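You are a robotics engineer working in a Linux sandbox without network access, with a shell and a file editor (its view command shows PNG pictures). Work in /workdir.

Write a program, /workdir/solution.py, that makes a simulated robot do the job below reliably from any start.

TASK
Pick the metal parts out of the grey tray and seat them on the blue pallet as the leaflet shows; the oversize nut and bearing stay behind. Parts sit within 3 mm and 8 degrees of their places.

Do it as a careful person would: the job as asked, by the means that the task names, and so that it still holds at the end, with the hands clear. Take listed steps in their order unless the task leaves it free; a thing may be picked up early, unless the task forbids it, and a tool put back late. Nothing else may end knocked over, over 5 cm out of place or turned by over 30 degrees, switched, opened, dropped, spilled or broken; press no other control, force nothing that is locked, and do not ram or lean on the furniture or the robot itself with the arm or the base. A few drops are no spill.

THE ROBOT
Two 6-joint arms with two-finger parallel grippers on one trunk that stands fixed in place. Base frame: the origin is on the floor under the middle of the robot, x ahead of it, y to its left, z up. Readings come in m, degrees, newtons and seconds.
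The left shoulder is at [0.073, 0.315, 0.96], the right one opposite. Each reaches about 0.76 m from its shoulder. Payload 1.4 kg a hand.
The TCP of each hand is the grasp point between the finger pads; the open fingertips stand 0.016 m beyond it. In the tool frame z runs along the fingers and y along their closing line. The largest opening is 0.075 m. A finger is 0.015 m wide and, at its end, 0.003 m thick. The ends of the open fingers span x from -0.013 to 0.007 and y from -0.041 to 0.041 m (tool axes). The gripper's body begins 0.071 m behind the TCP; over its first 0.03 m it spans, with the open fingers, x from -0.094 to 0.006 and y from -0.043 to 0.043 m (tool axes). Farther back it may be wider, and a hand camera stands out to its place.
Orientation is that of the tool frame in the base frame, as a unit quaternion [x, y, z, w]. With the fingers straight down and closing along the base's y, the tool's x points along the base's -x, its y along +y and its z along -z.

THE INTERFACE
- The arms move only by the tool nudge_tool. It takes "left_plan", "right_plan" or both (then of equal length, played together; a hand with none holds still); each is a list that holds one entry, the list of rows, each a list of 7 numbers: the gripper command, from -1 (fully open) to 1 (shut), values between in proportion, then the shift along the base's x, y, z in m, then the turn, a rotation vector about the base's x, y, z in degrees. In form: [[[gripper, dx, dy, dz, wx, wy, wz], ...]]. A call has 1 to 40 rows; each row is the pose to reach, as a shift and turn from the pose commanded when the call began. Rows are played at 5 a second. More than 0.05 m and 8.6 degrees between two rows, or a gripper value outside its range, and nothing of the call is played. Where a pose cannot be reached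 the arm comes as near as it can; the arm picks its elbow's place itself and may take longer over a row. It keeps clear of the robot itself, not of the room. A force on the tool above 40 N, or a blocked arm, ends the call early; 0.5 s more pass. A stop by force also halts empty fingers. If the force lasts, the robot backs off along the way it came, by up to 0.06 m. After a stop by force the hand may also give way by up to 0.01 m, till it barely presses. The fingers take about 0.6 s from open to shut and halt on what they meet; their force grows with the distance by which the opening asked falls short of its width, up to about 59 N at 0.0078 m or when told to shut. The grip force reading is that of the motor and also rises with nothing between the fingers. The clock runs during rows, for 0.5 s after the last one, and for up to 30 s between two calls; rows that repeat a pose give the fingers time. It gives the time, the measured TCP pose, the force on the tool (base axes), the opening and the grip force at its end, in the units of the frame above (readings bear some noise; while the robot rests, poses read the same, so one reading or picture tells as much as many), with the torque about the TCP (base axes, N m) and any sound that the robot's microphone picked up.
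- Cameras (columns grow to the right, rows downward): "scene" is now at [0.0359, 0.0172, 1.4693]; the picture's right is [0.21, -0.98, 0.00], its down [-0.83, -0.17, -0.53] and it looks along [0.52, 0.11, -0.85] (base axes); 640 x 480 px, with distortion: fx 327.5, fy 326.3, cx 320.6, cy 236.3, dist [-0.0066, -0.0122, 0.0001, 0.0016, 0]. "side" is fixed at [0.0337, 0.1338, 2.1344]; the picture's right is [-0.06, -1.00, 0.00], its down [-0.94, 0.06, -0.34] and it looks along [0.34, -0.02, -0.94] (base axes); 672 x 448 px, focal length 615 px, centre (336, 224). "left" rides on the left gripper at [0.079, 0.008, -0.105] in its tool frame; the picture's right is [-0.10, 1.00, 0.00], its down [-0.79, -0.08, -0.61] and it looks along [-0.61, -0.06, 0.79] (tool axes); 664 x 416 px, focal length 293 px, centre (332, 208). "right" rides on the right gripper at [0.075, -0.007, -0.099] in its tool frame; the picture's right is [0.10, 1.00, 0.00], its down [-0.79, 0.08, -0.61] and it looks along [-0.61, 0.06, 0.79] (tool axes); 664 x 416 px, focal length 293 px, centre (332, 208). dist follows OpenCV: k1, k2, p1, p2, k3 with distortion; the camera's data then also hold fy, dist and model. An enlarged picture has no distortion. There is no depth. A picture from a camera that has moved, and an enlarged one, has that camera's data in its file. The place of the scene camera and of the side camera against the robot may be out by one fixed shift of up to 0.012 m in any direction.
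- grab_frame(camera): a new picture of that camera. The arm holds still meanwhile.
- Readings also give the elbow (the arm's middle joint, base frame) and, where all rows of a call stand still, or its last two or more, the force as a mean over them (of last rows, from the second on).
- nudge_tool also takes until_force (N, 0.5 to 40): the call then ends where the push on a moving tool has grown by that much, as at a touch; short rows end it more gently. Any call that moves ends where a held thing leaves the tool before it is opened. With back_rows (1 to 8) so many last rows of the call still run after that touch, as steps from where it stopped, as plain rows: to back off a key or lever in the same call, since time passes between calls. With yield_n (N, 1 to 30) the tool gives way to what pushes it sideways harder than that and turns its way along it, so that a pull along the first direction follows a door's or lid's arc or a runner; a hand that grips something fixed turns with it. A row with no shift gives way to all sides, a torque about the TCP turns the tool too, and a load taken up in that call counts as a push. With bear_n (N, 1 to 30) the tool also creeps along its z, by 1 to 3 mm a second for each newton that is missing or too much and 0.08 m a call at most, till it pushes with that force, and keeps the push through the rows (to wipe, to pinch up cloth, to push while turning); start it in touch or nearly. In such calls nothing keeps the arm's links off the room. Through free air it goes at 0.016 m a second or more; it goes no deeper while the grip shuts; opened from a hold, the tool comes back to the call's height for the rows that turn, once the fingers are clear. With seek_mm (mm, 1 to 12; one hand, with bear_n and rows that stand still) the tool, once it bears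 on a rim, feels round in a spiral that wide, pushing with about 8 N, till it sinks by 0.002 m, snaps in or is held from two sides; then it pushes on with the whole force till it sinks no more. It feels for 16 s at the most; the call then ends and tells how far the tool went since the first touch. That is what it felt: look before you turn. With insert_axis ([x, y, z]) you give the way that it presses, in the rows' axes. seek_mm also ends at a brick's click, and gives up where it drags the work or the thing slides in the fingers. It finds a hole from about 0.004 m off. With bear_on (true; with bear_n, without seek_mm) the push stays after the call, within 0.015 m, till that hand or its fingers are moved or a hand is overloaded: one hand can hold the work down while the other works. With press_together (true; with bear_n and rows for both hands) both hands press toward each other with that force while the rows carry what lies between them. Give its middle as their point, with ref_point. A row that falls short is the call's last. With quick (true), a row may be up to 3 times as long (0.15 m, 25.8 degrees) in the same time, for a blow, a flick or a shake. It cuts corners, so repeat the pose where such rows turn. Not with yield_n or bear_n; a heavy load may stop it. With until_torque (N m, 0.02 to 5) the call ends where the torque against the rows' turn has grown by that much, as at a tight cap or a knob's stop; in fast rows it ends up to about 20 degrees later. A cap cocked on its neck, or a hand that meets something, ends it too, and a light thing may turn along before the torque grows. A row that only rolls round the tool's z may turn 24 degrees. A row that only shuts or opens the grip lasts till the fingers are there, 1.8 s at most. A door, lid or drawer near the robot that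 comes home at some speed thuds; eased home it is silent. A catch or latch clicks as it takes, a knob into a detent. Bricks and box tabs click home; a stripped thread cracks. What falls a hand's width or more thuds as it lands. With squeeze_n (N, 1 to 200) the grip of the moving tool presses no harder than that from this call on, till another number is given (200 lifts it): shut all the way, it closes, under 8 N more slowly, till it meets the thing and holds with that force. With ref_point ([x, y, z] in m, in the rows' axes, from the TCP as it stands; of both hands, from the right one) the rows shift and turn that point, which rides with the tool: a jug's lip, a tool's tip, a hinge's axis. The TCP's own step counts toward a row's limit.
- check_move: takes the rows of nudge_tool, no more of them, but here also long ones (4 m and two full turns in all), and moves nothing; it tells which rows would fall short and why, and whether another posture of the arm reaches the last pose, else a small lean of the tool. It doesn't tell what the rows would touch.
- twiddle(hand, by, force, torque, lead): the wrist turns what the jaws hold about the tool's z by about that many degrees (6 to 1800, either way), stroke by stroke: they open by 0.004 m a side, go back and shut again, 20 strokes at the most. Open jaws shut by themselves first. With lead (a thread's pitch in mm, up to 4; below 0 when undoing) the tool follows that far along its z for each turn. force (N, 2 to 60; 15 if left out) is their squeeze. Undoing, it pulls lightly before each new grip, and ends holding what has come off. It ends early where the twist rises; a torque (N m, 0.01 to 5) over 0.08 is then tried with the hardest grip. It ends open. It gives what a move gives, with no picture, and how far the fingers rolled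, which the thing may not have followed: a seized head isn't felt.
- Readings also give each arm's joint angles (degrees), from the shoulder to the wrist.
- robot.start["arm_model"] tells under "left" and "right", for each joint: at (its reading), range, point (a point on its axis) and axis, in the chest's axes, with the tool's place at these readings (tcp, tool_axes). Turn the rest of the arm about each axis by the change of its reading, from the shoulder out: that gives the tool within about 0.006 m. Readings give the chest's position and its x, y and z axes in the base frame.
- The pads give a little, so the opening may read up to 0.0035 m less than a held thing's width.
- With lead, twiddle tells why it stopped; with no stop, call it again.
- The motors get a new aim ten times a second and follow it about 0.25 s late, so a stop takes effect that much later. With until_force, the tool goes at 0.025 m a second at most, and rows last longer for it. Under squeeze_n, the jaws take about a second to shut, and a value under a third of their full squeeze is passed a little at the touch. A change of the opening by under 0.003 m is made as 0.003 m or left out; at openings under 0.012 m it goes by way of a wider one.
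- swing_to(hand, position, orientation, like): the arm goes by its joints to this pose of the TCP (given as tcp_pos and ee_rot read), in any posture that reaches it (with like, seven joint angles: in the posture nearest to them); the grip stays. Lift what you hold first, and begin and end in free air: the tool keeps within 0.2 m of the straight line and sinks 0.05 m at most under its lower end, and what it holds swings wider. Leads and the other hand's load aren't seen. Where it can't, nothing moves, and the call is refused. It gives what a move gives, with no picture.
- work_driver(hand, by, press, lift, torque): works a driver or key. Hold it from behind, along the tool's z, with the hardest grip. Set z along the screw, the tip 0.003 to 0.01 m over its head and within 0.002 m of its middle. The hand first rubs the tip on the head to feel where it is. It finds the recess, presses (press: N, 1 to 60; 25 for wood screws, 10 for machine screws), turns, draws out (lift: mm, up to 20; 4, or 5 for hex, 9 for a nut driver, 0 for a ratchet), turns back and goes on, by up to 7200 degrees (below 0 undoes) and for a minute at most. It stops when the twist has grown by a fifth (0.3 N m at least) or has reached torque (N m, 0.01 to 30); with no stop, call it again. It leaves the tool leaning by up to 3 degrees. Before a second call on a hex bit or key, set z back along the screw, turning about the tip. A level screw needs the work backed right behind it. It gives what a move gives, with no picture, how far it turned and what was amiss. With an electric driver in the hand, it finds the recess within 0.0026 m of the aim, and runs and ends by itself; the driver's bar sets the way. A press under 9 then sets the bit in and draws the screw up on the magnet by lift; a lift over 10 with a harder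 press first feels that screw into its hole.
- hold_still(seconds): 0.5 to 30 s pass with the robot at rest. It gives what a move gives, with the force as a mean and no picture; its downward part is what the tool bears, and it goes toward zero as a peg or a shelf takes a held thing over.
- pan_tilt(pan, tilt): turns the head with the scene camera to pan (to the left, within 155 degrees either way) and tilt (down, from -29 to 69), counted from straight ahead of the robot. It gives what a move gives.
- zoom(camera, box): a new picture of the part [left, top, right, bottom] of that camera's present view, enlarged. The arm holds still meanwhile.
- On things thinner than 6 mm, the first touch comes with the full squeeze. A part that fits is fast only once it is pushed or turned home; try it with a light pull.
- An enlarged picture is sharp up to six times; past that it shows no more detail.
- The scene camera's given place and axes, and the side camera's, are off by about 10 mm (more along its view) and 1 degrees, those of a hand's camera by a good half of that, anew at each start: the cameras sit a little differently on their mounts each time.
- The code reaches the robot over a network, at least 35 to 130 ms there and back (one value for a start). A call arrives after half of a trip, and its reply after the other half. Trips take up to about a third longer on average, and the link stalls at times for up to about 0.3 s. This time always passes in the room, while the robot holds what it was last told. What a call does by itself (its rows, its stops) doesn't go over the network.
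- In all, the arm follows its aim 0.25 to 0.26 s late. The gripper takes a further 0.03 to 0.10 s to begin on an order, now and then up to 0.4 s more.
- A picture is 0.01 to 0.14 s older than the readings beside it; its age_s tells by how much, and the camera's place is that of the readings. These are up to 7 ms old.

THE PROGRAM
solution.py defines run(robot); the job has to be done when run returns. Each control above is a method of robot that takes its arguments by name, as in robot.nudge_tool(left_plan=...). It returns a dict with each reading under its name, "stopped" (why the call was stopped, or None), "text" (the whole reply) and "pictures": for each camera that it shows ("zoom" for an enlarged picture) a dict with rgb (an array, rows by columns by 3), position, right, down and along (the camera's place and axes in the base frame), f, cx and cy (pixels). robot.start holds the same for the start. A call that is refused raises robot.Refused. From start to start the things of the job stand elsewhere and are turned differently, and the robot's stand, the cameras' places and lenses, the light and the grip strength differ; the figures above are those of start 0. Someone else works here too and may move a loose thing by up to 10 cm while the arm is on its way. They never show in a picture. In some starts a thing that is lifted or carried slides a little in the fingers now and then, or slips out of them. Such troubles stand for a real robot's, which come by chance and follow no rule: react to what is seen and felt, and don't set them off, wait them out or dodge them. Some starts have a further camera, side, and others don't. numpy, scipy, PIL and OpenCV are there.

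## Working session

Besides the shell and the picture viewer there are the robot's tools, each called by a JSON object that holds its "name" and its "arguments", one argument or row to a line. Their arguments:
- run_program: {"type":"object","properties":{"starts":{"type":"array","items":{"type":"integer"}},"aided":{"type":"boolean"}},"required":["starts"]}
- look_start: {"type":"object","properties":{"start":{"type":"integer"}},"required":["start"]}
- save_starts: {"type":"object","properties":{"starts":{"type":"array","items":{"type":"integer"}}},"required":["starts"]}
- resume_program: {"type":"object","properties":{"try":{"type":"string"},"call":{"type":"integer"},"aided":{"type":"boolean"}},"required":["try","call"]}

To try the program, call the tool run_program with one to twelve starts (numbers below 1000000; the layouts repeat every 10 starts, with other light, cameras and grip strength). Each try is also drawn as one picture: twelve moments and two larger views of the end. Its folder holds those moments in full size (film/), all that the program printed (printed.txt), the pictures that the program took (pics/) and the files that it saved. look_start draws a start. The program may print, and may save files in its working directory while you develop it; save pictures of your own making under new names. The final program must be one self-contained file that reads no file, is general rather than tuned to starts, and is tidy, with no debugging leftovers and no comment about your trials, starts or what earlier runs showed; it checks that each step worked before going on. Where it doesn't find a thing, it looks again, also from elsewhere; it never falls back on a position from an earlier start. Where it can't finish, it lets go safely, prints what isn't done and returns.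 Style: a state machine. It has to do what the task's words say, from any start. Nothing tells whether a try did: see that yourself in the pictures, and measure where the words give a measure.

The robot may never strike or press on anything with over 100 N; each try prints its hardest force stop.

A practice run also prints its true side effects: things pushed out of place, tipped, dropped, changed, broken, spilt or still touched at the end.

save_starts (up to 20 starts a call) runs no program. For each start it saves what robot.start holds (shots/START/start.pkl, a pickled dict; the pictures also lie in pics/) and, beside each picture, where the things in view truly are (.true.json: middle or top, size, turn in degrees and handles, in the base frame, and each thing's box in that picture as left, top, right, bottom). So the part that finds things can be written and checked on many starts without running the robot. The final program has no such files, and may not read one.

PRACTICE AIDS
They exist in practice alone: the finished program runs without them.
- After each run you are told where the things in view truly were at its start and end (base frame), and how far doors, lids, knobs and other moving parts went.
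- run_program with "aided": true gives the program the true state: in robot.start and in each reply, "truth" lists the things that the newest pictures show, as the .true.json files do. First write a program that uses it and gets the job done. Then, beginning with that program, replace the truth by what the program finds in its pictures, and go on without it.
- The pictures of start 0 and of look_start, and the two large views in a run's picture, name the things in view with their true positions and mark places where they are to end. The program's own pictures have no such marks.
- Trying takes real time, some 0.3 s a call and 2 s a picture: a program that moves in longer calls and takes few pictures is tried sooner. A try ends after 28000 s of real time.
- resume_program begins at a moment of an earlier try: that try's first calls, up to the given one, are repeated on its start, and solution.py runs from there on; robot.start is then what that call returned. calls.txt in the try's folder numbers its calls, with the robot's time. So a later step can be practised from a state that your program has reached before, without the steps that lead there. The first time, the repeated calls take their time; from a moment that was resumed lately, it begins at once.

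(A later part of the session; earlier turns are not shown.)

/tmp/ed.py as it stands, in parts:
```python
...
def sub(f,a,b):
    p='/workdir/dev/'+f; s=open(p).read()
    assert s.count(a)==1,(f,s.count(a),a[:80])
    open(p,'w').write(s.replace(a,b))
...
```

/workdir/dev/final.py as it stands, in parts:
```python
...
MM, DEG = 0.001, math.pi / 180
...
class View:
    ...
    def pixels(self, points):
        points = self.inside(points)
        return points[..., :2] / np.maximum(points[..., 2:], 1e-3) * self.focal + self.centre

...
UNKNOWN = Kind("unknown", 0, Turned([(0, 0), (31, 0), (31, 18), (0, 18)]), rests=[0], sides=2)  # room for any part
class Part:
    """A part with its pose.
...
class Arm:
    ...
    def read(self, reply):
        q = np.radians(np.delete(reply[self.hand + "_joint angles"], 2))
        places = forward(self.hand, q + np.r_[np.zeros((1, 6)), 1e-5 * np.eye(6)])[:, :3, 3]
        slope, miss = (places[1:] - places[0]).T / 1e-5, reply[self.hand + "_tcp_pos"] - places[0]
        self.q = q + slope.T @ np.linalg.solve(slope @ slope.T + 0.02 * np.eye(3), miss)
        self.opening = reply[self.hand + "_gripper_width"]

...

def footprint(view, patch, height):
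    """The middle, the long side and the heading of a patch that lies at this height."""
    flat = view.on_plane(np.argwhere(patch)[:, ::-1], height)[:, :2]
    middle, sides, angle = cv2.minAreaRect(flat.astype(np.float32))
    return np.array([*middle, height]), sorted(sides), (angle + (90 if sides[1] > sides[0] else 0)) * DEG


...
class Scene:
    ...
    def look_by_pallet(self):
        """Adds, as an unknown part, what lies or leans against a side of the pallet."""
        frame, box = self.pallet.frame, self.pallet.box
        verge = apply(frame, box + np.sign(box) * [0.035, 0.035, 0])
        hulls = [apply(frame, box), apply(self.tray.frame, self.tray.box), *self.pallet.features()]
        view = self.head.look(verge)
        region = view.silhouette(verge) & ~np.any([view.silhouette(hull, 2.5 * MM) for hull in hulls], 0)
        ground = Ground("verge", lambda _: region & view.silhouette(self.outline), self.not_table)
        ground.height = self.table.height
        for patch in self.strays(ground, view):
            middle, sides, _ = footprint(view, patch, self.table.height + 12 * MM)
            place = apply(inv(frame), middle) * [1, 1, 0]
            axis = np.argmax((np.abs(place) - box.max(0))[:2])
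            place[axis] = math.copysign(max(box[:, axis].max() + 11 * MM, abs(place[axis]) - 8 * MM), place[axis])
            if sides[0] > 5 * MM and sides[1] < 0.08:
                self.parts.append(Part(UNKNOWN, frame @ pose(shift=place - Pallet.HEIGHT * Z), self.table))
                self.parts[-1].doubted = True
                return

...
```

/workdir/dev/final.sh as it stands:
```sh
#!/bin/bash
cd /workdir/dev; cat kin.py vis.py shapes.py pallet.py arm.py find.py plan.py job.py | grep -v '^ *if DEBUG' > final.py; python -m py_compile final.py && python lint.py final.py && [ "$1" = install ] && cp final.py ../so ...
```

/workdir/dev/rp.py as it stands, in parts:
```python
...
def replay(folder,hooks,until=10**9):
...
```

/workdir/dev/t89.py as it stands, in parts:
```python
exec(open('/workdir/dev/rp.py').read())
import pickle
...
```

```bash
cd /workdir/dev; cat rp.py; cat ed.py; sed -n 1,200p vis.py | grep -n "def pixels" -A16; ls -d ../runs/05[5-7]*; cat rec.py
```

```text
# replay(folder, hooks): runs the folder's own program on its recording; hooks(ns,r) may patch it
import sys,os
exec(open('/workdir/dev/base.py').read())
class Stop(BaseException): pass
def replay(folder,hooks,until=10**9):
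    folder='/workdir/runs/'+folder; os.makedirs('/tmp/rp',exist_ok=True); os.chdir('/tmp/rp')
    ns={}; exec(open(folder+'/solution.py').read(),ns); r=Replay(folder)
    ns['note']=lambda *a:None; ns['log']=lambda *a:None; hooks(ns,r)
    reply=r.reply
    def rep(i):
        if i>=until: raise Stop
        return reply(i)
    r.reply=rep; job=ns['Job'](r); ns['job']=job
    try: job.run()
    except Stop: pass
    np.set_printoptions(precision=2)
    return ns,job,r
import sys
def sub(f,a,b):
    p='/workdir/dev/'+f; s=open(p).read()
    assert s.count(a)==1,(f,s.count(a),a[:80])
    open(p,'w').write(s.replace(a,b))
def between(f,a,z,b):
    """replace from the start of a up to (not including) z; z=None: to the end"""
    p='/workdir/dev/'+f; s=open(p).read()
    assert s.count(a)==1,(f,s.count(a),a[:80])
    i=s.index(a); j=len(s) if z is None else s.index(z,i+1)
    open(p,'w').write(s[:i]+b+s[j:])
31:    def pixels(self, points):
32-        points = self.inside(points)
33-        return points[..., :2] / np.maximum(points[..., 2:], 1e-3) * self.focal + self.centre
34-
35-    def scale(self, points):
36-        """Pixels per metre at these points."""
37-        return self.focal[0] / np.maximum(self.inside(points)[..., 2], 0.02)
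38-
39-    def rays(self, pixels):
40-        flat = (np.asarray(pixels, float) - self.centre) / self.focal
41-        return np.concatenate([flat, np.ones_like(flat[..., :1])], -1)
42-
43-    def on_plane(self, pixels, height):
44-        """Where the pixels' rays meet the level plane at that height."""
45-        rays = self.rays(pixels) @ self.frame[:3, :3].T
46-        return self.frame[:3, 3] + rays * (height - self.frame[2, 3]) / np.minimum(rays[..., 2:], -1e-3)
47-
../runs/055_start171
../runs/055_start183
../runs/055_start184
../runs/055_start185
../runs/055_start186
../runs/055_start187
../runs/055_start188
../runs/055_start189
../runs/055_start190
../runs/055_start191
../runs/055_start192
../runs/055_start193
../runs/056_start164
../runs/057_start194
../runs/057_start195
../runs/057_start196
../runs/057_start197
../runs/057_start198
../runs/057_start199
../runs/057_start200
../runs/057_start205

import pickle as _pk, time as _time, traceback as _tb, os as _os
np.set_printoptions(precision=1,suppress=True,linewidth=170)
DEBUG=True
_L=[]
def log(*a): _L.append('%d '%len(REC.log)+' '.join(str(x) for x in a))
def say(m):
    if m.cost==math.inf: return 'NONE'
    T=m.frame@m.grip.frame; q=m.arm.solve(T); G=m.grip.frame
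    return '%s%.1f a%d t%d j6=%.0f w%d %s'%(m.arm.hand[0].upper(),m.cost,math.degrees(math.copysign(math.acos(min(1,-G[2,2])),-G[2,0])),math.copysign(math.degrees(math.acos(min(1,-T[2,2]))),-T[2,0]),q[5]/DEG,m.grip.width*1e3,('seat' if m.seat else '@%.2f,%.2f,%.2f'%tuple(m.frame[:3,3]))+(' ROUGH%d'%math.degrees(math.acos(np.clip(m.frame[2,2],-1,1))) if m.grip.rough else ''))
def note(what,name,view,model,fit,*more):
    if what in('take','held','still','sits','pallet') : REC.views.append(dict(n=len(REC.log),what=what,name=name,cam=view.frame.copy(),prior=model.frame.copy(),fit=fit.frame,share=fit.share,ground=getattr(getattr(model,'ground',None),'name',None)))
    if what in('still','sits','locate','identify'):
        REC.notes.append((len(REC.log),what,name,fit.share,more))
        if what=='identify' or fit.share>{'still':.5,'sits':.47,'locate':.64}[what] and (what!='sits' or (more[0]<1.7 and more[1]<.3 and (more[2]<1.1 or more[3]<2.5))): return
    log(' ',what,name,'%.2f'%fit.share,*[np.round(m,1) if np.ndim(m) else round(float(m),2) for m in more])
    im=view.rgb[:,:,::-1].copy(); E=edges_in_sight(model,view,fit.frame); U=view.pixels(apply(fit.frame,E.points)[E.seen])
    for u in U:
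        if abs(u).max()<5000: cv2.circle(im,tuple(int(x) for x in u*8),6,(0,0,255),-1,cv2.LINE_AA,3)
    if what in('still','sits') and len(U): im=cv2.resize(cv2.getRectSubPix(im,(200,150),tuple(map(float,U.mean(0)))),None,fx=2,fy=2)
    cv2.imwrite('n%04d_%s_%s.jpg'%(len(REC.log),what,name.replace(' ','')),im)
class Rec:
    def __init__(s,r):
        if 'left' not in r.start.get('pictures',{}):
            r.start['pictures']={c:r.grab_frame(camera=c)['pictures'][c] for c in('scene','left','right')}
        s.r=r; s.start=r.start; s.Refused=r.Refused; s.log=[]; s.t0=_time.time(); s.notes=[]; s.views=[]; s.dice=np.random.default_rng(int(r.start["pictures"]["scene"]["rgb"].sum()))
    def __getattr__(s,name):
        def f(**k):
            if DROP and name=='nudge_tool' and JOB.held and JOB.holding() and _L and _state() in('deliver','take','line_up'):
                key=list(k)[0]; rows=[list(x) for x in k[key][0]]
                if len(rows)>=4 and s.dice.uniform()<DROP*len(rows)/16:
                    i=s.dice.integers(1,len(rows)-1); n=len(rows); rows=rows[:i+1]+[list(rows[min(j,n-1)]) for j in range(i+1,max(n,i+7))]
                    for x in rows[i:i+3]: x[0]=float(np.clip(1-2*(JOB.move.grip.width+.006)/.075,-1,1))
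                    if len(rows)<=40: k={key:[rows]}; log('DROP',JOB.held.kind.name,'row',i,'of',n,(JOB.move.arm.tool()[:3,3]+rows[i][1:4])*1e3)
            a=getattr(s.r,name)(**k)
            b=dict(a); b['pictures']={c:{x:y for x,y in p.items() if x!='rgb'} for c,p in a.get('pictures',{}).items()}
            s.log.append((name,k,b))
            if a.get('stopped'): log('[stopped]',a['stopped'])
            if 'out of reach' in a.get('text',''): log('[reach]',[l[55:150] for l in a['text'].split('\n') if 'out of reach' in l])
            if 'sound' in a or 'thud' in a.get('text',''): log('[sound]',a.get('sound'),[l for l in a['text'].split('\n') if 'thud' in l])
            if len(s.log)>LIMIT: raise SystemExit
            return a
        return f
    def save(s):
        _pk.dump(dict(start=s.start,log=s.log,notes=s.notes,views=s.views,arms=[dict(hand=a.hand,sightings=a.sightings,mount=a.mount,errors=a.errors) for a in JOB.arms]),open('rec.pkl','wb')); open('log.txt','w').write('\n'.join(_L)+'\n')
_run=run
LIMIT=1500
DROP=0
FILLED={1:0,2:0}
FORCE_FAR=False
if FORCE_FAR:
    _grips=grips
    def grips(kind,gap=GAP):
        for g in _grips(kind,gap):
            p=round(math.degrees(math.copysign(math.acos(min(1,-g.frame[2,2])),-g.frame[2,0])))
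            if kind.name!='screw': g.cost+={38:-1,44:-4,50:-7}.get(p,9)+3
            yield g
EDGE=0.33
NO_BLIND=True
if NO_BLIND: Planner.blindness=lambda s,arm,tools:0
if EDGE:
    _line_up=Job.line_up; _done=set()
    def line_up(s):
        arm,seat=s.move.arm,s.move.seat
        if seat not in _done and REC.dice.uniform()<EDGE*(1.5 if seat.kind.name in('screw','key','bearing') else .6):
            pts,out=rectangle(Pallet.LENGTH,Pallet.WIDTH,(26,17),10*MM); P=apply(s.scene.pallet.frame,pts+out*REC.dice.uniform(0,9*MM))
            here=apply(arm.tool()@inv(s.move.grip.frame),seat.kind.middle); O=out@s.scene.pallet.frame[:3,:3].T
            ok=(length((P-here)[:,:2])<.11)&(s.relief.inland[s.relief.cells(P+O*.03)]>.07)
            if ok.any():
                p=P[REC.dice.choice(np.flatnonzero(ok))]; tool=pose(shift=(p-here)*[1,1,0])@arm.tool()
                tools=raised(tool,-np.arange(0,.045,.002)); free=(s.relief.clearance(tools,s.bulk(arm))>.005)&~np.isnan(arm.solve(tools,0.)[:,0])
                n=np.argmin(np.r_[free,False])
                if n>0 and arm.glide(tool,tools[n-1]):
                    log('DROP',seat.kind.name,'edge',apply(inv(s.scene.pallet.frame),p)*1e3); arm.set_opening(s.move.grip.width+.008); arm.set_opening(0); _done.add(seat)
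                    if not s.holding(): return s.lose
                    arm.glide(tool); return s.deliver
        _done.add(seat)
        return _line_up(s)
    Job.line_up=line_up
def _state():
    for l in _L[::-1]:
        w=l.split()
        if len(w)==2 and hasattr(Job,w[1]): return w[1]
def run(robot):
    global REC,JOB
    REC=Rec(robot)
    JOB=Job(REC)
    if robot.start['time_s']>5:
        for seat in JOB.scene.pallet.seats[:FILLED[int(robot.start['time_s'])//100]]: seat.filled=True
        seated=Pallet.seated; Pallet.seated=lambda p:[] if p.frame is None else seated(p)
    try: JOB.run()
    except SystemExit: print('LIMIT')
    finally:
        REC.save(); print('real',round(_time.time()-REC.t0),'cpu',round(_time.process_time()))
```

```bash
cd /workdir/dev; export OMP_NUM_THREADS=1; cat > t90.py <<'E'
import sys
exec(open('/workdir/dev/rp.py').read())
def hooks(ns,r):
    S=ns['Scene']; old=S.look_by_pallet; fp=ns['footprint']
    def new(s):
        def f(view,patch,h):
            m,sd,y=fp(view,patch,h); c,rw=s.head.whole.pixels(m).astype(int); print('patch',m.round(3),np.array(sd).round(3),'tall',s.tall[rw,c]); return m,sd,y
        ns['footprint']=f
        try: old(s)
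        finally: ns['footprint']=fp
    S.look_by_pallet=new
replay(sys.argv[1],hooks,int(sys.argv[2]))
E
timeout 500 python t90.py 057_start195 224 2>&1 | tail; grep -l "by pallet" ../runs/05[67]*/log.txt; grep -h "by pallet" ../runs/056*/log.txt
```

```text
Traceback (most recent call last):
  File "/workdir/dev/t90.py", line 12, in <module>
    replay(sys.argv[1],hooks,int(sys.argv[2]))
    ~~~~~~^^^^^^^^^^^^^^^^^^^^^^^^^^^^^^^^^^^^
  File "<string>", line 14, in replay
  File "<string>", line 1974, in run
  File "<string>", line 2432, in line_up
NameError: name 'REC' is not defined. Did you mean: 'Rec'?
../runs/056_start164/log.txt
../runs/057_start195/log.txt
98   by pallet [-157.2   54.4   -0. ] [19.9 23.8]
```

```bash
cd /workdir/dev; export OMP_NUM_THREADS=1; sed -i "s/^def hooks(ns,r):/def hooks(ns,r):\n    ns['REC']=ns['Rec'](r)/" t90.py; timeout 550 python t90.py 057_start195 224 2>&1 | tail
```

```text
patch [ 0.6 -0.3  0.8] [0.  0.1] tall True
patch [ 0.6 -0.3  0.8] [0.  0.1] tall True
patch [ 0.6 -0.2  0.8] [0. 0.] tall False
```

```bash
cd /workdir/dev; PYTHONPATH=. python - <<'E'
from ed import *
sub('find.py',"""            if sides[0] > 5 * MM and sides[1] < 0.08:
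                self.parts.append(Part(UNKNOWN""","""            column, row = self.head.whole.pixels(middle).astype(int)
            if sides[0] > 5 * MM and sides[1] < 0.08 and not self.tall[row, column]:
                self.parts.append(Part(UNKNOWN""")
sub('rec.py',"EDGE=0.33\nNO_BLIND=True","EDGE=0\nNO_BLIND=False")
E
./final.sh install; cp final.py cand_058.py
```

```text
undefined []
unused []
unused attrs set()
long []
2340 final.py
```

{"name": "run_program", "arguments": {
  "starts": [201,202,203,204,206,207,208,209,210,211,212,215]
}}

```text
start 201: the program ran to its end; ended at 955 s after 531 calls; force stops 0; side effects: none; picture: runs/058_start201/film.png
truly, at the start (base frame, m): kit pallet middle [0.451, -0.28, 0.761], turned -18.0 degrees; cap screw middle [0.406, 0.221, 0.812], turned 15.0 degrees; cap screw middle [0.43, -0.004, 0.812], turned -7.0 degrees; bronze bush middle [0.479, 0.243, 0.817], turned -83.0 degrees; bronze bush middle [0.425, 0.071, 0.817], turned -83.0 degrees; shaft collar middle [0.509, -0.015, 0.811], turned 117.0 degrees; shaft collar middle [0.352, 0.098, 0.811], turned -8.0 degrees; toothed pulley middle [0.411, 0.142, 0.817], turned -83.0 degrees; ball bearing middle [0.337, 0.163, 0.811], turned -83.0 degrees; steel nut middle [0.499, 0.115, 0.811], turned -69.0 degrees; steel nut middle [0.324, 0.226, 0.811], turned -42.0 degrees; parallel key middle [0.481, 0.173, 0.81], turned -21.0 degrees; parallel key middle [0.363, -0.025, 0.81], turned 21.0 degrees; oversize nut middle [0.345, 0.039, 0.813], turned -63.0 degrees; leaflet middle [0.743, -0.211, 0.873], turned -83.0 degrees; oversize bearing middle [0.493, 0.049, 0.811], turned -83.0 degrees
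truly, at the end (base frame, m): kit pallet middle [0.451, -0.28, 0.761], turned -18.0 degrees; cap screw middle [0.376, -0.2, 0.775], turned 9.0 degrees; cap screw middle [0.429, -0.216, 0.775], turned -29.0 degrees; bronze bush middle [0.555, -0.257, 0.777], turned -125.0 degrees; bronze bush middle [0.496, -0.238, 0.777], turned 60.0 degrees; shaft collar middle [0.413, -0.268, 0.772], turned 115.0 degrees; shaft collar middle [0.359, -0.251, 0.772], turned 4.0 degrees; toothed pulley middle [0.475, -0.288, 0.778], turned -58.0 degrees; ball bearing middle [0.539, -0.306, 0.767], turned -96.0 degrees; steel nut middle [0.391, -0.318, 0.766], turned 102.0 degrees; steel nut middle [0.341, -0.302, 0.766], turned -138.0 degrees; parallel key middle [0.519, -0.359, 0.767], turned -18.0 degrees; parallel key middle [0.452, -0.338, 0.767], turned -18.0 degrees
All twelve parts are seated.

start 202: the program ran to its end; ended at 1071 s after 604 calls; force stops 0; side effects: none; picture: runs/058_start202/film.png
truly, at the start (base frame, m): kit pallet middle [0.468, -0.264, 0.761], turned 64.0 degrees; cap screw middle [0.491, 0.262, 0.812], turned 9.0 degrees; cap screw middle [0.489, 0.036, 0.812], turned -14.0 degrees; bronze bush middle [0.566, 0.275, 0.817], turned -89.0 degrees; bronze bush middle [0.494, 0.111, 0.817], turned -89.0 degrees; shaft collar middle [0.567, 0.015, 0.811], turned 111.0 degrees; shaft collar middle [0.423, 0.146, 0.811], turned -14.0 degrees; toothed pulley middle [0.487, 0.183, 0.817], turned -89.0 degrees; ball bearing middle [0.417, 0.212, 0.811], turned -89.0 degrees; steel nut middle [0.571, 0.145, 0.811], turned -75.0 degrees; steel nut middle [0.41, 0.276, 0.811], turned -48.0 degrees; parallel key middle [0.561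, 0.205, 0.81], turned -27.0 degrees; parallel key middle [0.421, 0.022, 0.81], turned 15.0 degrees; oversize nut middle [0.41, 0.088, 0.813], turned -69.0 degrees; oversize bearing middle [0.558, 0.081, 0.811], turned -89.0 degrees; grey picking tray middle [0.485, 0.147, 0.799], turned 1.0 degrees
truly, at the end (base frame, m): kit pallet middle [0.468, -0.264, 0.761], turned 64.0 degrees; cap screw middle [0.378, -0.327, 0.775], turned 105.0 degrees; cap screw middle [0.402, -0.276, 0.775], turned -68.0 degrees; bronze bush middle [0.46, -0.158, 0.777], turned -108.0 degrees; bronze bush middle [0.433, -0.213, 0.777], turned -109.0 degrees; shaft collar middle [0.451, -0.3, 0.772], turned 80.0 degrees; shaft collar middle [0.427, -0.351, 0.772], turned -105.0 degrees; toothed pulley middle [0.479, -0.241, 0.778], turned 149.0 degrees; ball bearing middle [0.507, -0.181, 0.767], turned 125.0 degrees; steel nut middle [0.497, -0.329, 0.766], turned -176.0 degrees; steel nut middle [0.474, -0.375, 0.766], turned -116.0 degrees; parallel key middle [0.555, -0.209, 0.767], turned 64.0 degrees; parallel key middle [0.525, -0.272, 0.767], turned 64.0 degrees
All twelve parts are seated.

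start 203: the program ran to its end; ended at 926 s after 518 calls; force stops 0; side effects: none; picture: runs/058_start203/film.png
truly, at the start (base frame, m): kit pallet middle [0.433, -0.393, 0.761], turned 93.0 degrees; cap screw middle [0.474, 0.161, 0.812], turned 9.0 degrees; cap screw middle [0.472, -0.065, 0.812], turned -14.0 degrees; bronze bush middle [0.549, 0.174, 0.817], turned -90.0 degrees; bronze bush middle [0.477, 0.01, 0.817], turned -90.0 degrees; shaft collar middle [0.549, -0.086, 0.811], turned 110.0 degrees; shaft collar middle [0.406, 0.045, 0.811], turned -15.0 degrees; toothed pulley middle [0.47, 0.082, 0.817], turned -90.0 degrees; ball bearing middle [0.4, 0.111, 0.811], turned -90.0 degrees; steel nut middle [0.554, 0.044, 0.811], turned -76.0 degrees; steel nut middle [0.393, 0.175, 0.811], turned -49.0 degrees; parallel key middle [0.544, 0.104, 0.81], turned -28.0 degrees; parallel key middle [0.403, -0.079, 0.81], turned 14.0 degrees; oversize nut middle [0.393, -0.013, 0.813], turned -70.0 degrees; oversize bearing middle [0.541, -0.02, 0.811], turned -90.0 degrees; grey picking tray middle [0.468, 0.046, 0.799], turned 0.0 degrees
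truly, at the end (base frame, m): kit pallet middle [0.433, -0.393, 0.761], turned 93.0 degrees; cap screw middle [0.385, -0.491, 0.775], turned 76.0 degrees; cap screw middle [0.382, -0.436, 0.775], turned 22.0 degrees; bronze bush middle [0.374, -0.304, 0.777], turned -115.0 degrees; bronze bush middle [0.377, -0.366, 0.777], turned 118.0 degrees; shaft collar middle [0.435, -0.433, 0.772], turned -81.0 degrees; shaft collar middle [0.438, -0.489, 0.772], turned -28.0 degrees; toothed pulley middle [0.432, -0.367, 0.778], turned 155.0 degrees; ball bearing middle [0.426, -0.302, 0.767], turned 18.0 degrees; steel nut middle [0.492, -0.488, 0.766], turned -87.0 degrees; steel nut middle [0.49, -0.436, 0.766], turned -147.0 degrees; parallel key middle [0.482, -0.302, 0.767], turned 93.0 degrees; parallel key middle [0.486, -0.373, 0.767], turned -87.0 degrees
All twelve parts are seated.

start 204: the program ran to its end; ended at 1398 s after 791 calls; force stops 0; side effects: none; picture: runs/058_start204/film.png
truly, at the start (base frame, m): kit pallet middle [0.517, -0.282, 0.761], turned 170.0 degrees; cap screw middle [0.533, 0.283, 0.812], turned 4.0 degrees; cap screw middle [0.513, 0.058, 0.812], turned -18.0 degrees; bronze bush middle [0.609, 0.29, 0.817], turned -94.0 degrees; bronze bush middle [0.523, 0.132, 0.817], turned -94.0 degrees; shaft collar middle [0.588, 0.031, 0.811], turned 106.0 degrees; shaft collar middle [0.456, 0.173, 0.811], turned -19.0 degrees; toothed pulley middle [0.522, 0.204, 0.817], turned -94.0 degrees; ball bearing middle [0.455, 0.239, 0.811], turned -94.0 degrees; steel nut middle [0.603, 0.16, 0.811], turned -80.0 degrees; steel nut middle [0.453, 0.303, 0.811], turned -53.0 degrees; parallel key middle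 [0.598, 0.221, 0.81], turned -32.0 degrees; parallel key middle [0.443, 0.049, 0.81], turned 10.0 degrees; oversize nut middle [0.438, 0.116, 0.813], turned -74.0 degrees; oversize bearing middle [0.585, 0.097, 0.811], turned -94.0 degrees; grey picking tray middle [0.518, 0.168, 0.799], turned -4.0 degrees
truly, at the end (base frame, m): kit pallet middle [0.517, -0.282, 0.761], turned 170.0 degrees; cap screw middle [0.603, -0.351, 0.775], turned 76.0 degrees; cap screw middle [0.548, -0.342, 0.775], turned 53.0 degrees; bronze bush middle [0.418, -0.319, 0.777], turned -24.0 degrees; bronze bush middle [0.478, -0.329, 0.777], turned -110.0 degrees; shaft collar middle [0.556, -0.289, 0.772], turned 170.0 degrees; shaft collar middle [0.612, -0.298, 0.772], turned 143.0 degrees; toothed pulley middle [0.491, -0.277, 0.778], turned -105.0 degrees; ball bearing middle [0.427, -0.268, 0.767], turned -174.0 degrees; steel nut middle [0.572, -0.237, 0.766], turned -130.0 degrees; steel nut middle [0.623, -0.245, 0.766], turned -9.0 degrees; parallel key middle [0.44, -0.214, 0.767], turned -10.0 degrees; parallel key middle [0.509, -0.226, 0.767], turned -10.0 degrees
All twelve parts are seated.

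start 206: the program ran to its end; ended at 1089 s after 595 calls; force stops 0; side effects: none; picture: runs/058_start206/film.png
truly, at the start (base frame, m): kit pallet middle [0.506, -0.187, 0.761], turned -23.0 degrees; cap screw middle [0.479, 0.346, 0.812], turned 15.0 degrees; cap screw middle [0.502, 0.122, 0.812], turned -8.0 degrees; bronze bush middle [0.553, 0.368, 0.817], turned -83.0 degrees; bronze bush middle [0.499, 0.196, 0.817], turned -83.0 degrees; shaft collar middle [0.581, 0.11, 0.811], turned 117.0 degrees; shaft collar middle [0.425, 0.224, 0.811], turned -8.0 degrees; toothed pulley middle [0.484, 0.267, 0.817], turned -83.0 degrees; ball bearing middle [0.411, 0.289, 0.811], turned -83.0 degrees; steel nut middle [0.572, 0.239, 0.811], turned -69.0 degrees; steel nut middle [0.397, 0.352, 0.811], turned -42.0 degrees; parallel key middle [0.555, 0.298, 0.81], turned -21.0 degrees; parallel key middle [0.435, 0.1, 0.81], turned 21.0 degrees; oversize nut middle [0.418, 0.165, 0.813], turned -63.0 degrees; grey picking tray middle [0.486, 0.231, 0.799], turned 7.0 degrees; oversize bearing middle [0.566, 0.174, 0.811], turned -83.0 degrees
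truly, at the end (base frame, m): kit pallet middle [0.506, -0.187, 0.761], turned -23.0 degrees; cap screw middle [0.491, -0.122, 0.775], turned 34.0 degrees; cap screw middle [0.44, -0.1, 0.775], turned 9.0 degrees; bronze bush middle [0.612, -0.174, 0.777], turned 179.0 degrees; bronze bush middle [0.555, -0.149, 0.777], turned -23.0 degrees; shaft collar middle [0.418, -0.15, 0.772], turned 137.0 degrees; shaft collar middle [0.469, -0.172, 0.772], turned 34.0 degrees; toothed pulley middle [0.53, -0.197, 0.778], turned -38.0 degrees; ball bearing middle [0.592, -0.221, 0.767], turned 157.0 degrees; steel nut middle [0.396, -0.199, 0.766], turned -143.0 degrees; steel nut middle [0.443, -0.219, 0.766], turned -143.0 degrees; parallel key middle [0.566, -0.272, 0.767], turned -24.0 degrees; parallel key middle [0.501, -0.244, 0.767], turned -23.0 degrees
All twelve parts are seated.

start 207: the program ran to its end; ended at 897 s after 487 calls; force stops 0; side effects: none; picture: runs/058_start207/film.png
truly, at the start (base frame, m): kit pallet middle [0.433, -0.335, 0.761], turned -11.0 degrees; cap screw middle [0.47, 0.166, 0.812], turned 6.0 degrees; cap screw middle [0.458, -0.06, 0.812], turned -16.0 degrees; bronze bush middle [0.546, 0.176, 0.817], turned -92.0 degrees; bronze bush middle [0.466, 0.015, 0.817], turned -92.0 degrees; shaft collar middle [0.535, -0.084, 0.811], turned 108.0 degrees; shaft collar middle [0.397, 0.053, 0.811], turned -17.0 degrees; toothed pulley middle [0.462, 0.087, 0.817], turned -92.0 degrees; ball bearing middle [0.393, 0.119, 0.811], turned -92.0 degrees; steel nut middle [0.545, 0.046, 0.811], turned -78.0 degrees; steel nut middle [0.39, 0.183, 0.811], turned -51.0 degrees; parallel key middle [0.537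, 0.106, 0.81], turned -30.0 degrees; parallel key middle [0.389, -0.071, 0.81], turned 12.0 degrees; oversize nut middle [0.381, -0.004, 0.813], turned -72.0 degrees; oversize bearing middle [0.529, -0.017, 0.811], turned -92.0 degrees; grey picking tray middle [0.459, 0.051, 0.799], turned -2.0 degrees
truly, at the end (base frame, m): kit pallet middle [0.433, -0.335, 0.761], turned -11.0 degrees; cap screw middle [0.349, -0.263, 0.775], turned -29.0 degrees; cap screw middle [0.404, -0.274, 0.775], turned -22.0 degrees; bronze bush middle [0.533, -0.299, 0.777], turned 134.0 degrees; bronze bush middle [0.472, -0.288, 0.777], turned -13.0 degrees; shaft collar middle [0.393, -0.327, 0.772], turned -82.0 degrees; shaft collar middle [0.338, -0.316, 0.772], turned -137.0 degrees; toothed pulley middle [0.458, -0.34, 0.778], turned -157.0 degrees; ball bearing middle [0.523, -0.351, 0.767], turned -99.0 degrees; steel nut middle [0.327, -0.369, 0.766], turned 169.0 degrees; steel nut middle [0.378, -0.379, 0.766], turned -131.0 degrees; parallel key middle [0.508, -0.405, 0.767], turned -11.0 degrees; parallel key middle [0.439, -0.392, 0.767], turned -11.0 degrees
All twelve parts are seated.

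start 208: the program ran to its end; ended at 1124 s after 631 calls; force stops 0; side effects: none; picture: runs/058_start208/film.png
truly, at the start (base frame, m): kit pallet middle [0.459, -0.278, 0.761], turned 152.0 degrees; cap screw middle [0.448, 0.31, 0.812], turned 9.0 degrees; cap screw middle [0.447, 0.084, 0.812], turned -14.0 degrees; bronze bush middle [0.523, 0.324, 0.817], turned -89.0 degrees; bronze bush middle [0.451, 0.159, 0.817], turned -89.0 degrees; shaft collar middle [0.524, 0.064, 0.811], turned 111.0 degrees; shaft collar middle [0.381, 0.195, 0.811], turned -14.0 degrees; toothed pulley middle [0.444, 0.231, 0.817], turned -89.0 degrees; ball bearing middle [0.374, 0.26, 0.811], turned -89.0 degrees; steel nut middle [0.529, 0.194, 0.811], turned -75.0 degrees; steel nut middle [0.367, 0.324, 0.811], turned -48.0 degrees; parallel key middle [0.518, 0.254, 0.81], turned -27.0 degrees; parallel key middle [0.378, 0.071, 0.81], turned 15.0 degrees; oversize nut middle [0.367, 0.136, 0.813], turned -69.0 degrees; oversize bearing middle [0.515, 0.13, 0.811], turned -89.0 degrees; grey picking tray middle [0.443, 0.195, 0.799], turned 1.0 degrees
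truly, at the end (base frame, m): kit pallet middle [0.521, -0.29, 0.761], turned 152.0 degrees; cap screw middle [0.58, -0.384, 0.775], turned 74.0 degrees; cap screw middle [0.531, -0.357, 0.775], turned 66.0 degrees; bronze bush middle [0.414, -0.294, 0.777], turned 12.0 degrees; bronze bush middle [0.469, -0.324, 0.777], turned -147.0 degrees; shaft collar middle [0.556, -0.31, 0.772], turned 86.0 degrees; shaft collar middle [0.606, -0.336, 0.772], turned -44.0 degrees; toothed pulley middle [0.498, -0.278, 0.778], turned -48.0 degrees; ball bearing middle [0.44, -0.248, 0.767], turned 17.0 degrees; steel nut middle [0.587, -0.265, 0.766], turned -28.0 degrees; steel nut middle [0.633, -0.289, 0.766], turned -88.0 degrees; parallel key middle [0.47, -0.202, 0.767], turned -29.0 degrees; parallel key middle [0.531, -0.235, 0.767], turned -29.0 degrees; oversize nut middle [0.367, 0.136, 0.813], turned -69.0 degrees; grey picking tray middle [0.443, 0.195, 0.799], turned 1.0 degrees
All twelve parts are seated.

start 209: the program ran to its end; ended at 901 s after 513 calls; force stops 0; side effects: none; picture: runs/058_start209/film.png
truly, at the start (base frame, m): kit pallet middle [0.432, -0.32, 0.761], turned 145.0 degrees; cap screw middle [0.43, 0.218, 0.812], turned 6.0 degrees; cap screw middle [0.417, -0.008, 0.812], turned -17.0 degrees; bronze bush middle [0.505, 0.228, 0.817], turned -92.0 degrees; bronze bush middle [0.425, 0.067, 0.817], turned -92.0 degrees; shaft collar middle [0.493, -0.032, 0.811], turned 108.0 degrees; shaft collar middle [0.357, 0.106, 0.811], turned -17.0 degrees; toothed pulley middle [0.422, 0.139, 0.817], turned -92.0 degrees; ball bearing middle [0.353, 0.172, 0.811], turned -92.0 degrees; steel nut middle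 [0.504, 0.098, 0.811], turned -78.0 degrees; steel nut middle [0.35, 0.236, 0.811], turned -51.0 degrees; parallel key middle [0.497, 0.158, 0.81], turned -30.0 degrees; parallel key middle [0.348, -0.018, 0.81], turned 12.0 degrees; oversize nut middle [0.34, 0.048, 0.813], turned -72.0 degrees; oversize bearing middle [0.488, 0.034, 0.811], turned -92.0 degrees; grey picking tray middle [0.418, 0.103, 0.799], turned -2.0 degrees
truly, at the end (base frame, m): kit pallet middle [0.432, -0.32, 0.761], turned 145.0 degrees; cap screw middle [0.434, -0.387, 0.775], turned 83.0 degrees; cap screw middle [0.48, -0.418, 0.775], turned -2.0 degrees; bronze bush middle [0.325, -0.312, 0.777], turned 8.0 degrees; bronze bush middle [0.376, -0.347, 0.777], turned -36.0 degrees; shaft collar middle [0.464, -0.343, 0.772], turned -35.0 degrees; shaft collar middle [0.51, -0.374, 0.772], turned -45.0 degrees; toothed pulley middle [0.411, -0.305, 0.778], turned -154.0 degrees; ball bearing middle [0.356, -0.269, 0.767], turned -101.0 degrees; steel nut middle [0.543, -0.331, 0.766], turned -154.0 degrees; steel nut middle [0.5, -0.302, 0.766], turned 25.0 degrees; parallel key middle [0.39, -0.226, 0.767], turned -36.0 degrees; parallel key middle [0.448, -0.266, 0.767], turned -35.0 degrees
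All twelve parts are seated.

start 210: the program ran to its end; ended at 1060 s after 585 calls; force stops 0; side effects: none; picture: runs/058_start210/film.png
truly, at the start (base frame, m): kit pallet middle [0.513, -0.117, 0.761], turned -43.0 degrees; cap screw middle [0.521, 0.417, 0.812], turned 16.0 degrees; cap screw middle [0.548, 0.193, 0.812], turned -7.0 degrees; bronze bush middle [0.594, 0.44, 0.817], turned -82.0 degrees; bronze bush middle [0.543, 0.267, 0.817], turned -82.0 degrees; shaft collar middle [0.627, 0.182, 0.811], turned 118.0 degrees; shaft collar middle [0.469, 0.294, 0.811], turned -7.0 degrees; toothed pulley middle [0.527, 0.338, 0.817], turned -82.0 degrees; ball bearing middle [0.454, 0.358, 0.811], turned -82.0 degrees; steel nut middle [0.615, 0.312, 0.811], turned -68.0 degrees; steel nut middle [0.439, 0.421, 0.811], turned -41.0 degrees; parallel key middle [0.597, 0.37, 0.81], turned -20.0 degrees; parallel key middle [0.481, 0.17, 0.81], turned 22.0 degrees; oversize nut middle [0.462, 0.234, 0.813], turned -62.0 degrees; grey picking tray middle [0.53, 0.302, 0.799], turned 8.0 degrees; oversize bearing middle [0.61, 0.246, 0.811], turned -82.0 degrees
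truly, at the end (base frame, m): kit pallet middle [0.513, -0.117, 0.761], turned -43.0 degrees; cap screw middle [0.52, -0.05, 0.775], turned 11.0 degrees; cap screw middle [0.479, -0.011, 0.775], turned 6.0 degrees; bronze bush middle [0.617, -0.14, 0.777], turned -158.0 degrees; bronze bush middle [0.571, -0.097, 0.777], turned 179.0 degrees; shaft collar middle [0.484, -0.089, 0.772], turned 162.0 degrees; shaft collar middle [0.442, -0.051, 0.772], turned 138.0 degrees; toothed pulley middle [0.532, -0.135, 0.778], turned -53.0 degrees; ball bearing middle [0.582, -0.179, 0.767], turned 20.0 degrees; steel nut middle [0.442, -0.125, 0.766], turned -103.0 degrees; steel nut middle [0.404, -0.089, 0.766], turned -163.0 degrees; parallel key middle [0.54, -0.217, 0.767], turned -43.0 degrees; parallel key middle [0.489, -0.169, 0.767], turned -43.0 degrees; oversize nut middle [0.462, 0.234, 0.813], turned -62.0 degrees; grey picking tray middle [0.53, 0.302, 0.799], turned 8.0 degrees
All twelve parts are seated.

start 211: the program ran to its end; ended at 906 s after 519 calls; force stops 0; side effects: none; picture: runs/058_start211/film.png
truly, at the start (base frame, m): kit pallet middle [0.451, -0.28, 0.761], turned -18.0 degrees; cap screw middle [0.406, 0.221, 0.812], turned 15.0 degrees; cap screw middle [0.429, -0.003, 0.812], turned -7.0 degrees; bronze bush middle [0.479, 0.243, 0.817], turned -83.0 degrees; bronze bush middle [0.425, 0.072, 0.817], turned -83.0 degrees; shaft collar middle [0.509, -0.015, 0.811], turned 117.0 degrees; shaft collar middle [0.352, 0.099, 0.811], turned -8.0 degrees; toothed pulley middle [0.411, 0.142, 0.817], turned -83.0 degrees; ball bearing middle [0.338, 0.164, 0.811], turned -83.0 degrees; steel nut middle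 [0.499, 0.115, 0.811], turned -69.0 degrees; steel nut middle [0.324, 0.226, 0.811], turned -42.0 degrees; parallel key middle [0.481, 0.173, 0.81], turned -21.0 degrees; parallel key middle [0.363, -0.025, 0.81], turned 21.0 degrees; oversize nut middle [0.345, 0.04, 0.813], turned -63.0 degrees; grey picking tray middle [0.413, 0.106, 0.799], turned 7.0 degrees; oversize bearing middle [0.493, 0.05, 0.811], turned -83.0 degrees
truly, at the end (base frame, m): kit pallet middle [0.451, -0.28, 0.761], turned -18.0 degrees; cap screw middle [0.376, -0.199, 0.775], turned 8.0 degrees; cap screw middle [0.429, -0.216, 0.775], turned -47.0 degrees; bronze bush middle [0.555, -0.257, 0.777], turned -77.0 degrees; bronze bush middle [0.496, -0.238, 0.777], turned -78.0 degrees; shaft collar middle [0.413, -0.268, 0.772], turned 145.0 degrees; shaft collar middle [0.359, -0.25, 0.772], turned -2.0 degrees; toothed pulley middle [0.476, -0.288, 0.778], turned -134.0 degrees; ball bearing middle [0.54, -0.306, 0.767], turned -95.0 degrees; steel nut middle [0.39, -0.317, 0.766], turned 42.0 degrees; steel nut middle [0.342, -0.302, 0.766], turned -138.0 degrees; parallel key middle [0.518, -0.359, 0.767], turned -18.0 degrees; parallel key middle [0.452, -0.337, 0.767], turned -18.0 degrees
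All twelve parts are seated.

start 212: the program ran to its end; ended at 1108 s after 619 calls; force stops 0; side effects: none; picture: runs/058_start212/film.png
truly, at the start (base frame, m): kit pallet middle [0.468, -0.264, 0.761], turned 64.0 degrees; cap screw middle [0.491, 0.262, 0.812], turned 9.0 degrees; cap screw middle [0.489, 0.036, 0.812], turned -14.0 degrees; bronze bush middle [0.566, 0.275, 0.817], turned -89.0 degrees; bronze bush middle [0.494, 0.111, 0.817], turned -89.0 degrees; shaft collar middle [0.567, 0.015, 0.811], turned 111.0 degrees; shaft collar middle [0.423, 0.146, 0.811], turned -14.0 degrees; toothed pulley middle [0.487, 0.183, 0.817], turned -89.0 degrees; ball bearing middle [0.417, 0.212, 0.811], turned -89.0 degrees; steel nut middle [0.571, 0.145, 0.811], turned -75.0 degrees; steel nut middle [0.41, 0.276, 0.811], turned -48.0 degrees; parallel key middle [0.561, 0.205, 0.81], turned -27.0 degrees; parallel key middle [0.421, 0.022, 0.81], turned 15.0 degrees; oversize nut middle [0.41, 0.088, 0.813], turned -69.0 degrees; oversize bearing middle [0.558, 0.081, 0.811], turned -89.0 degrees; grey picking tray middle [0.485, 0.147, 0.799], turned 1.0 degrees
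truly, at the end (base frame, m): kit pallet middle [0.468, -0.264, 0.761], turned 64.0 degrees; cap screw middle [0.378, -0.326, 0.775], turned 106.0 degrees; cap screw middle [0.403, -0.276, 0.775], turned -52.0 degrees; bronze bush middle [0.46, -0.158, 0.777], turned -153.0 degrees; bronze bush middle [0.433, -0.213, 0.777], turned -116.0 degrees; shaft collar middle [0.451, -0.3, 0.772], turned 86.0 degrees; shaft collar middle [0.427, -0.35, 0.772], turned -93.0 degrees; toothed pulley middle [0.479, -0.241, 0.778], turned -137.0 degrees; ball bearing middle [0.506, -0.18, 0.767], turned 110.0 degrees; steel nut middle [0.497, -0.329, 0.766], turned -116.0 degrees; steel nut middle [0.474, -0.375, 0.766], turned -116.0 degrees; parallel key middle [0.555, -0.209, 0.767], turned 64.0 degrees; parallel key middle [0.525, -0.272, 0.767], turned 64.0 degrees
All twelve parts are seated.

start 215: the program ran to its end; ended at 984 s after 567 calls; force stops 0; side effects: none; picture: runs/058_start215/film.png
truly, at the start (base frame, m): kit pallet middle [0.419, -0.241, 0.761], turned -160.0 degrees; cap screw middle [0.374, 0.344, 0.812], turned 10.0 degrees; cap screw middle [0.375, 0.118, 0.812], turned -13.0 degrees; bronze bush middle [0.448, 0.359, 0.817], turned -89.0 degrees; bronze bush middle [0.378, 0.193, 0.817], turned -89.0 degrees; shaft collar middle [0.452, 0.099, 0.811], turned 111.0 degrees; shaft collar middle [0.307, 0.228, 0.811], turned -14.0 degrees; toothed pulley middle [0.37, 0.265, 0.817], turned -89.0 degrees; ball bearing middle [0.3, 0.294, 0.811], turned -89.0 degrees; steel nut middle [0.455, 0.229, 0.811], turned -75.0 degrees; steel nut middle [0.292, 0.357, 0.811], turned -48.0 degrees; parallel key middle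 [0.444, 0.289, 0.81], turned -27.0 degrees; parallel key middle [0.306, 0.104, 0.81], turned 15.0 degrees; oversize nut middle [0.295, 0.169, 0.813], turned -69.0 degrees; grey picking tray middle [0.369, 0.229, 0.799], turned 1.0 degrees; oversize bearing middle [0.443, 0.165, 0.811], turned -89.0 degrees
truly, at the end (base frame, m): kit pallet middle [0.419, -0.241, 0.761], turned -160.0 degrees; cap screw middle [0.476, -0.277, 0.775], turned 2.0 degrees; cap screw middle [0.528, -0.257, 0.775], turned 69.0 degrees; bronze bush middle [0.352, -0.324, 0.777], turned 155.0 degrees; bronze bush middle [0.411, -0.302, 0.777], turned -145.0 degrees; shaft collar middle [0.457, -0.227, 0.772], turned 7.0 degrees; shaft collar middle [0.51, -0.207, 0.772], turned -101.0 degrees; toothed pulley middle [0.395, -0.25, 0.778], turned -119.0 degrees; ball bearing middle [0.333, -0.274, 0.767], turned -88.0 degrees; steel nut middle [0.444, -0.174, 0.766], turned -100.0 degrees; steel nut middle [0.493, -0.156, 0.766], turned 80.0 degrees; parallel key middle [0.318, -0.221, 0.767], turned 20.0 degrees; parallel key middle [0.384, -0.197, 0.767], turned 20.0 degrees; grey picking tray middle [0.369, 0.229, 0.799], turned 1.0 degrees; oversize nut middle [0.295, 0.17, 0.813], turned -69.0 degrees
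All twelve parts are seated.
```

```bash
cd /workdir/dev; cat meas.py; python meas.py <<'E'
201 451 -280 -18|376 -200 775 429 -216 775 555 -257 777 496 -238 777 413 -268 772 359 -251 772 475 -288 778 539 -306 767 391 -318 766 341 -302 766 519 -359 767 452 -338 767|102 -138 -18 -18
202 468 -264 64|378 -327 775 402 -276 775 460 -158 777 433 -213 777 451 -300 772 427 -351 772 479 -241 778 507 -181 767 497 -329 766 474 -375 766 555 -209 767 525 -272 767|-176 -116 64 64
203 433 -393 93|385 -491 775 382 -436 775 374 -304 777 377 -366 777 435 -433 772 438 -489 772 432 -367 778 426 -302 767 492 -488 766 490 -436 766 482 -302 767 486 -373 767|-87 -147 93 -87
204 517 -282 170|603 -351 775 548 -342 775 418 -319 777 478 -329 777 556 -289 772 612 -298 772 491 -277 778 427 -268 767 572 -237 766 623 -245 766 440 -214 767 509 -226 767|-130 -9 -10 -10
206 506 -187 -23|491 -122 775 440 -100 775 612 -174 777 555 -149 777 418 -150 772 469 -172 772 530 -197 778 592 -221 767 396 -199 766 443 -219 766 566 -272 767 501 -244 767|-143 -143 -24 -23
207 433 -335 -11|349 -263 775 404 -274 775 533 -299 777 472 -288 777 393 -327 772 338 -316 772 458 -340 778 523 -351 767 327 -369 766 378 -379 766 508 -405 767 439 -392 767|169 -131 -11 -11
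208 521 -290 152|580 -384 775 531 -357 775 414 -294 777 469 -324 777 556 -310 772 606 -336 772 498 -278 778 440 -248 767 587 -265 766 633 -289 766 470 -202 767 531 -235 767|-28 -88 -29 -29
209 432 -320 145|434 -387 775 480 -418 775 325 -312 777 376 -347 777 464 -343 772 510 -374 772 411 -305 778 356 -269 767 543 -331 766 500 -302 766 390 -226 767 448 -266 767|-154 25 -36 -35
210 513 -117 -43|520 -50 775 479 -11 775 617 -140 777 571 -97 777 484 -89 772 442 -51 772 532 -135 778 582 -179 767 442 -125 766 404 -89 766 540 -217 767 489 -169 767|-103 -163 -43 -43
211 451 -280 -18|376 -199 775 429 -216 775 555 -257 777 496 -238 777 413 -268 772 359 -250 772 476 -288 778 540 -306 767 390 -317 766 342 -302 766 518 -359 767 452 -337 767|42 -138 -18 -18
212 468 -264 64|378 -326 775 403 -276 775 460 -158 777 433 -213 777 451 -300 772 427 -350 772 479 -241 778 506 -180 767 497 -329 766 474 -375 766 555 -209 767 525 -272 767|-116 -116 64 64
215 419 -241 -160|476 -277 775 528 -257 775 352 -324 777 411 -302 777 457 -227 772 510 -207 772 395 -250 778 333 -274 767 444 -174 766 493 -156 766 318 -221 767 384 -197 767|-100 80 20 20
E
cmp ../solution.py cand_058.py && cmp ../solution.py ../runs/058_start201/solution.py && echo same; cp cand_058.py good_058.py
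grep -l -i "thud\|broke off" ../runs/058_start*/printed.txt ../runs/058_start*/calls.txt; ls ../runs/058_start204/film; cat ../runs/058_start*/printed.txt | sort | uniq -c
```

```text
# stdin: per line "start px py yaw" + 12 x "x y z" (mm) in the reply's order + yaws of nuts and keys
import sys,numpy as np
S=[[(-96,54),(-40,54)],[(30,54),(92,54)],[(-96,0),(-40,0)],[(26,0)],[(92,2)],[(-98,-54),(-46,-54)],[(18,-54),(88,-54)]]; Zs=[775.5,777.5,772,778,767,766.5,767]
for l in sys.stdin:
    v=np.array(l.replace('|',' ').split(),float); a=np.radians(v[3]); R=np.array([[np.cos(a),-np.sin(a)],[np.sin(a),np.cos(a)]]); P=v[4:40].reshape(12,3); i=0; worst=[]
    for seats,z in zip(S,Zs):
        pts=P[i:i+len(seats)]; i+=len(seats)
        worst.append(max(min(np.linalg.norm(np.r_[v[1:3]+R@s,z]-p) for p in pts) for s in seats))
    turn=[abs((y-v[3]+m/2)%m-m/2) for y,m in zip(v[40:],(60,60,180,180))]
    print(int(v[0]),'worst mm by kind',np.round(worst,1),'worst turn',max(turn),'OK' if max(worst)<3 and max(turn)<8 else 'BAD')
201 worst mm by kind [1.2 0.6 1.  0.7 0.5 1.1 1.2] worst turn 0.0 OK
202 worst mm by kind [0.9 0.7 1.3 0.5 0.7 1.  0.8] worst turn 0.0 OK
203 worst mm by kind [1.2 0.7 0.1 0.4 0.8 0.8 0.8] worst turn 0.0 OK
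204 worst mm by kind [1.3 1.1 0.8 0.6 0.9 1.  0.5] worst turn 1.0 OK
206 worst mm by kind [1.4 0.9 0.7 0.2 0.5 1.5 0.9] worst turn 1.0 OK
207 worst mm by kind [0.8 1.  1.  0.5 0.8 0.8 1.5] worst turn 0.0 OK
208 worst mm by kind [1.4 0.8 1.3 0.2 1.3 1.2 1.7] worst turn 1.0 OK
209 worst mm by kind [1.4 1.  1.2 0.3 0.5 1.1 1.1] worst turn 1.0 OK
210 worst mm by kind [1.3 1.3 1.  0.3 0.8 1.  0.7] worst turn 0.0 OK
211 worst mm by kind [0.9 0.6 0.8 0.3 1.  1.4 0.6] worst turn 0.0 OK
212 worst mm by kind [1.2 0.7 1.1 0.5 0.7 1.  0.8] worst turn 0.0 OK
215 worst mm by kind [2.  1.8 1.4 0.4 0.4 1.  0.7] worst turn 0.0 OK
same
00_0s.png
01_57s.png
02_129s.png
03_248s.png
04_356s.png
05_519s.png
06_655s.png
07_770s.png
08_869s.png
09_1104s.png
10_1270s.png
11_1398s.png
     12 All twelve parts are seated.
```

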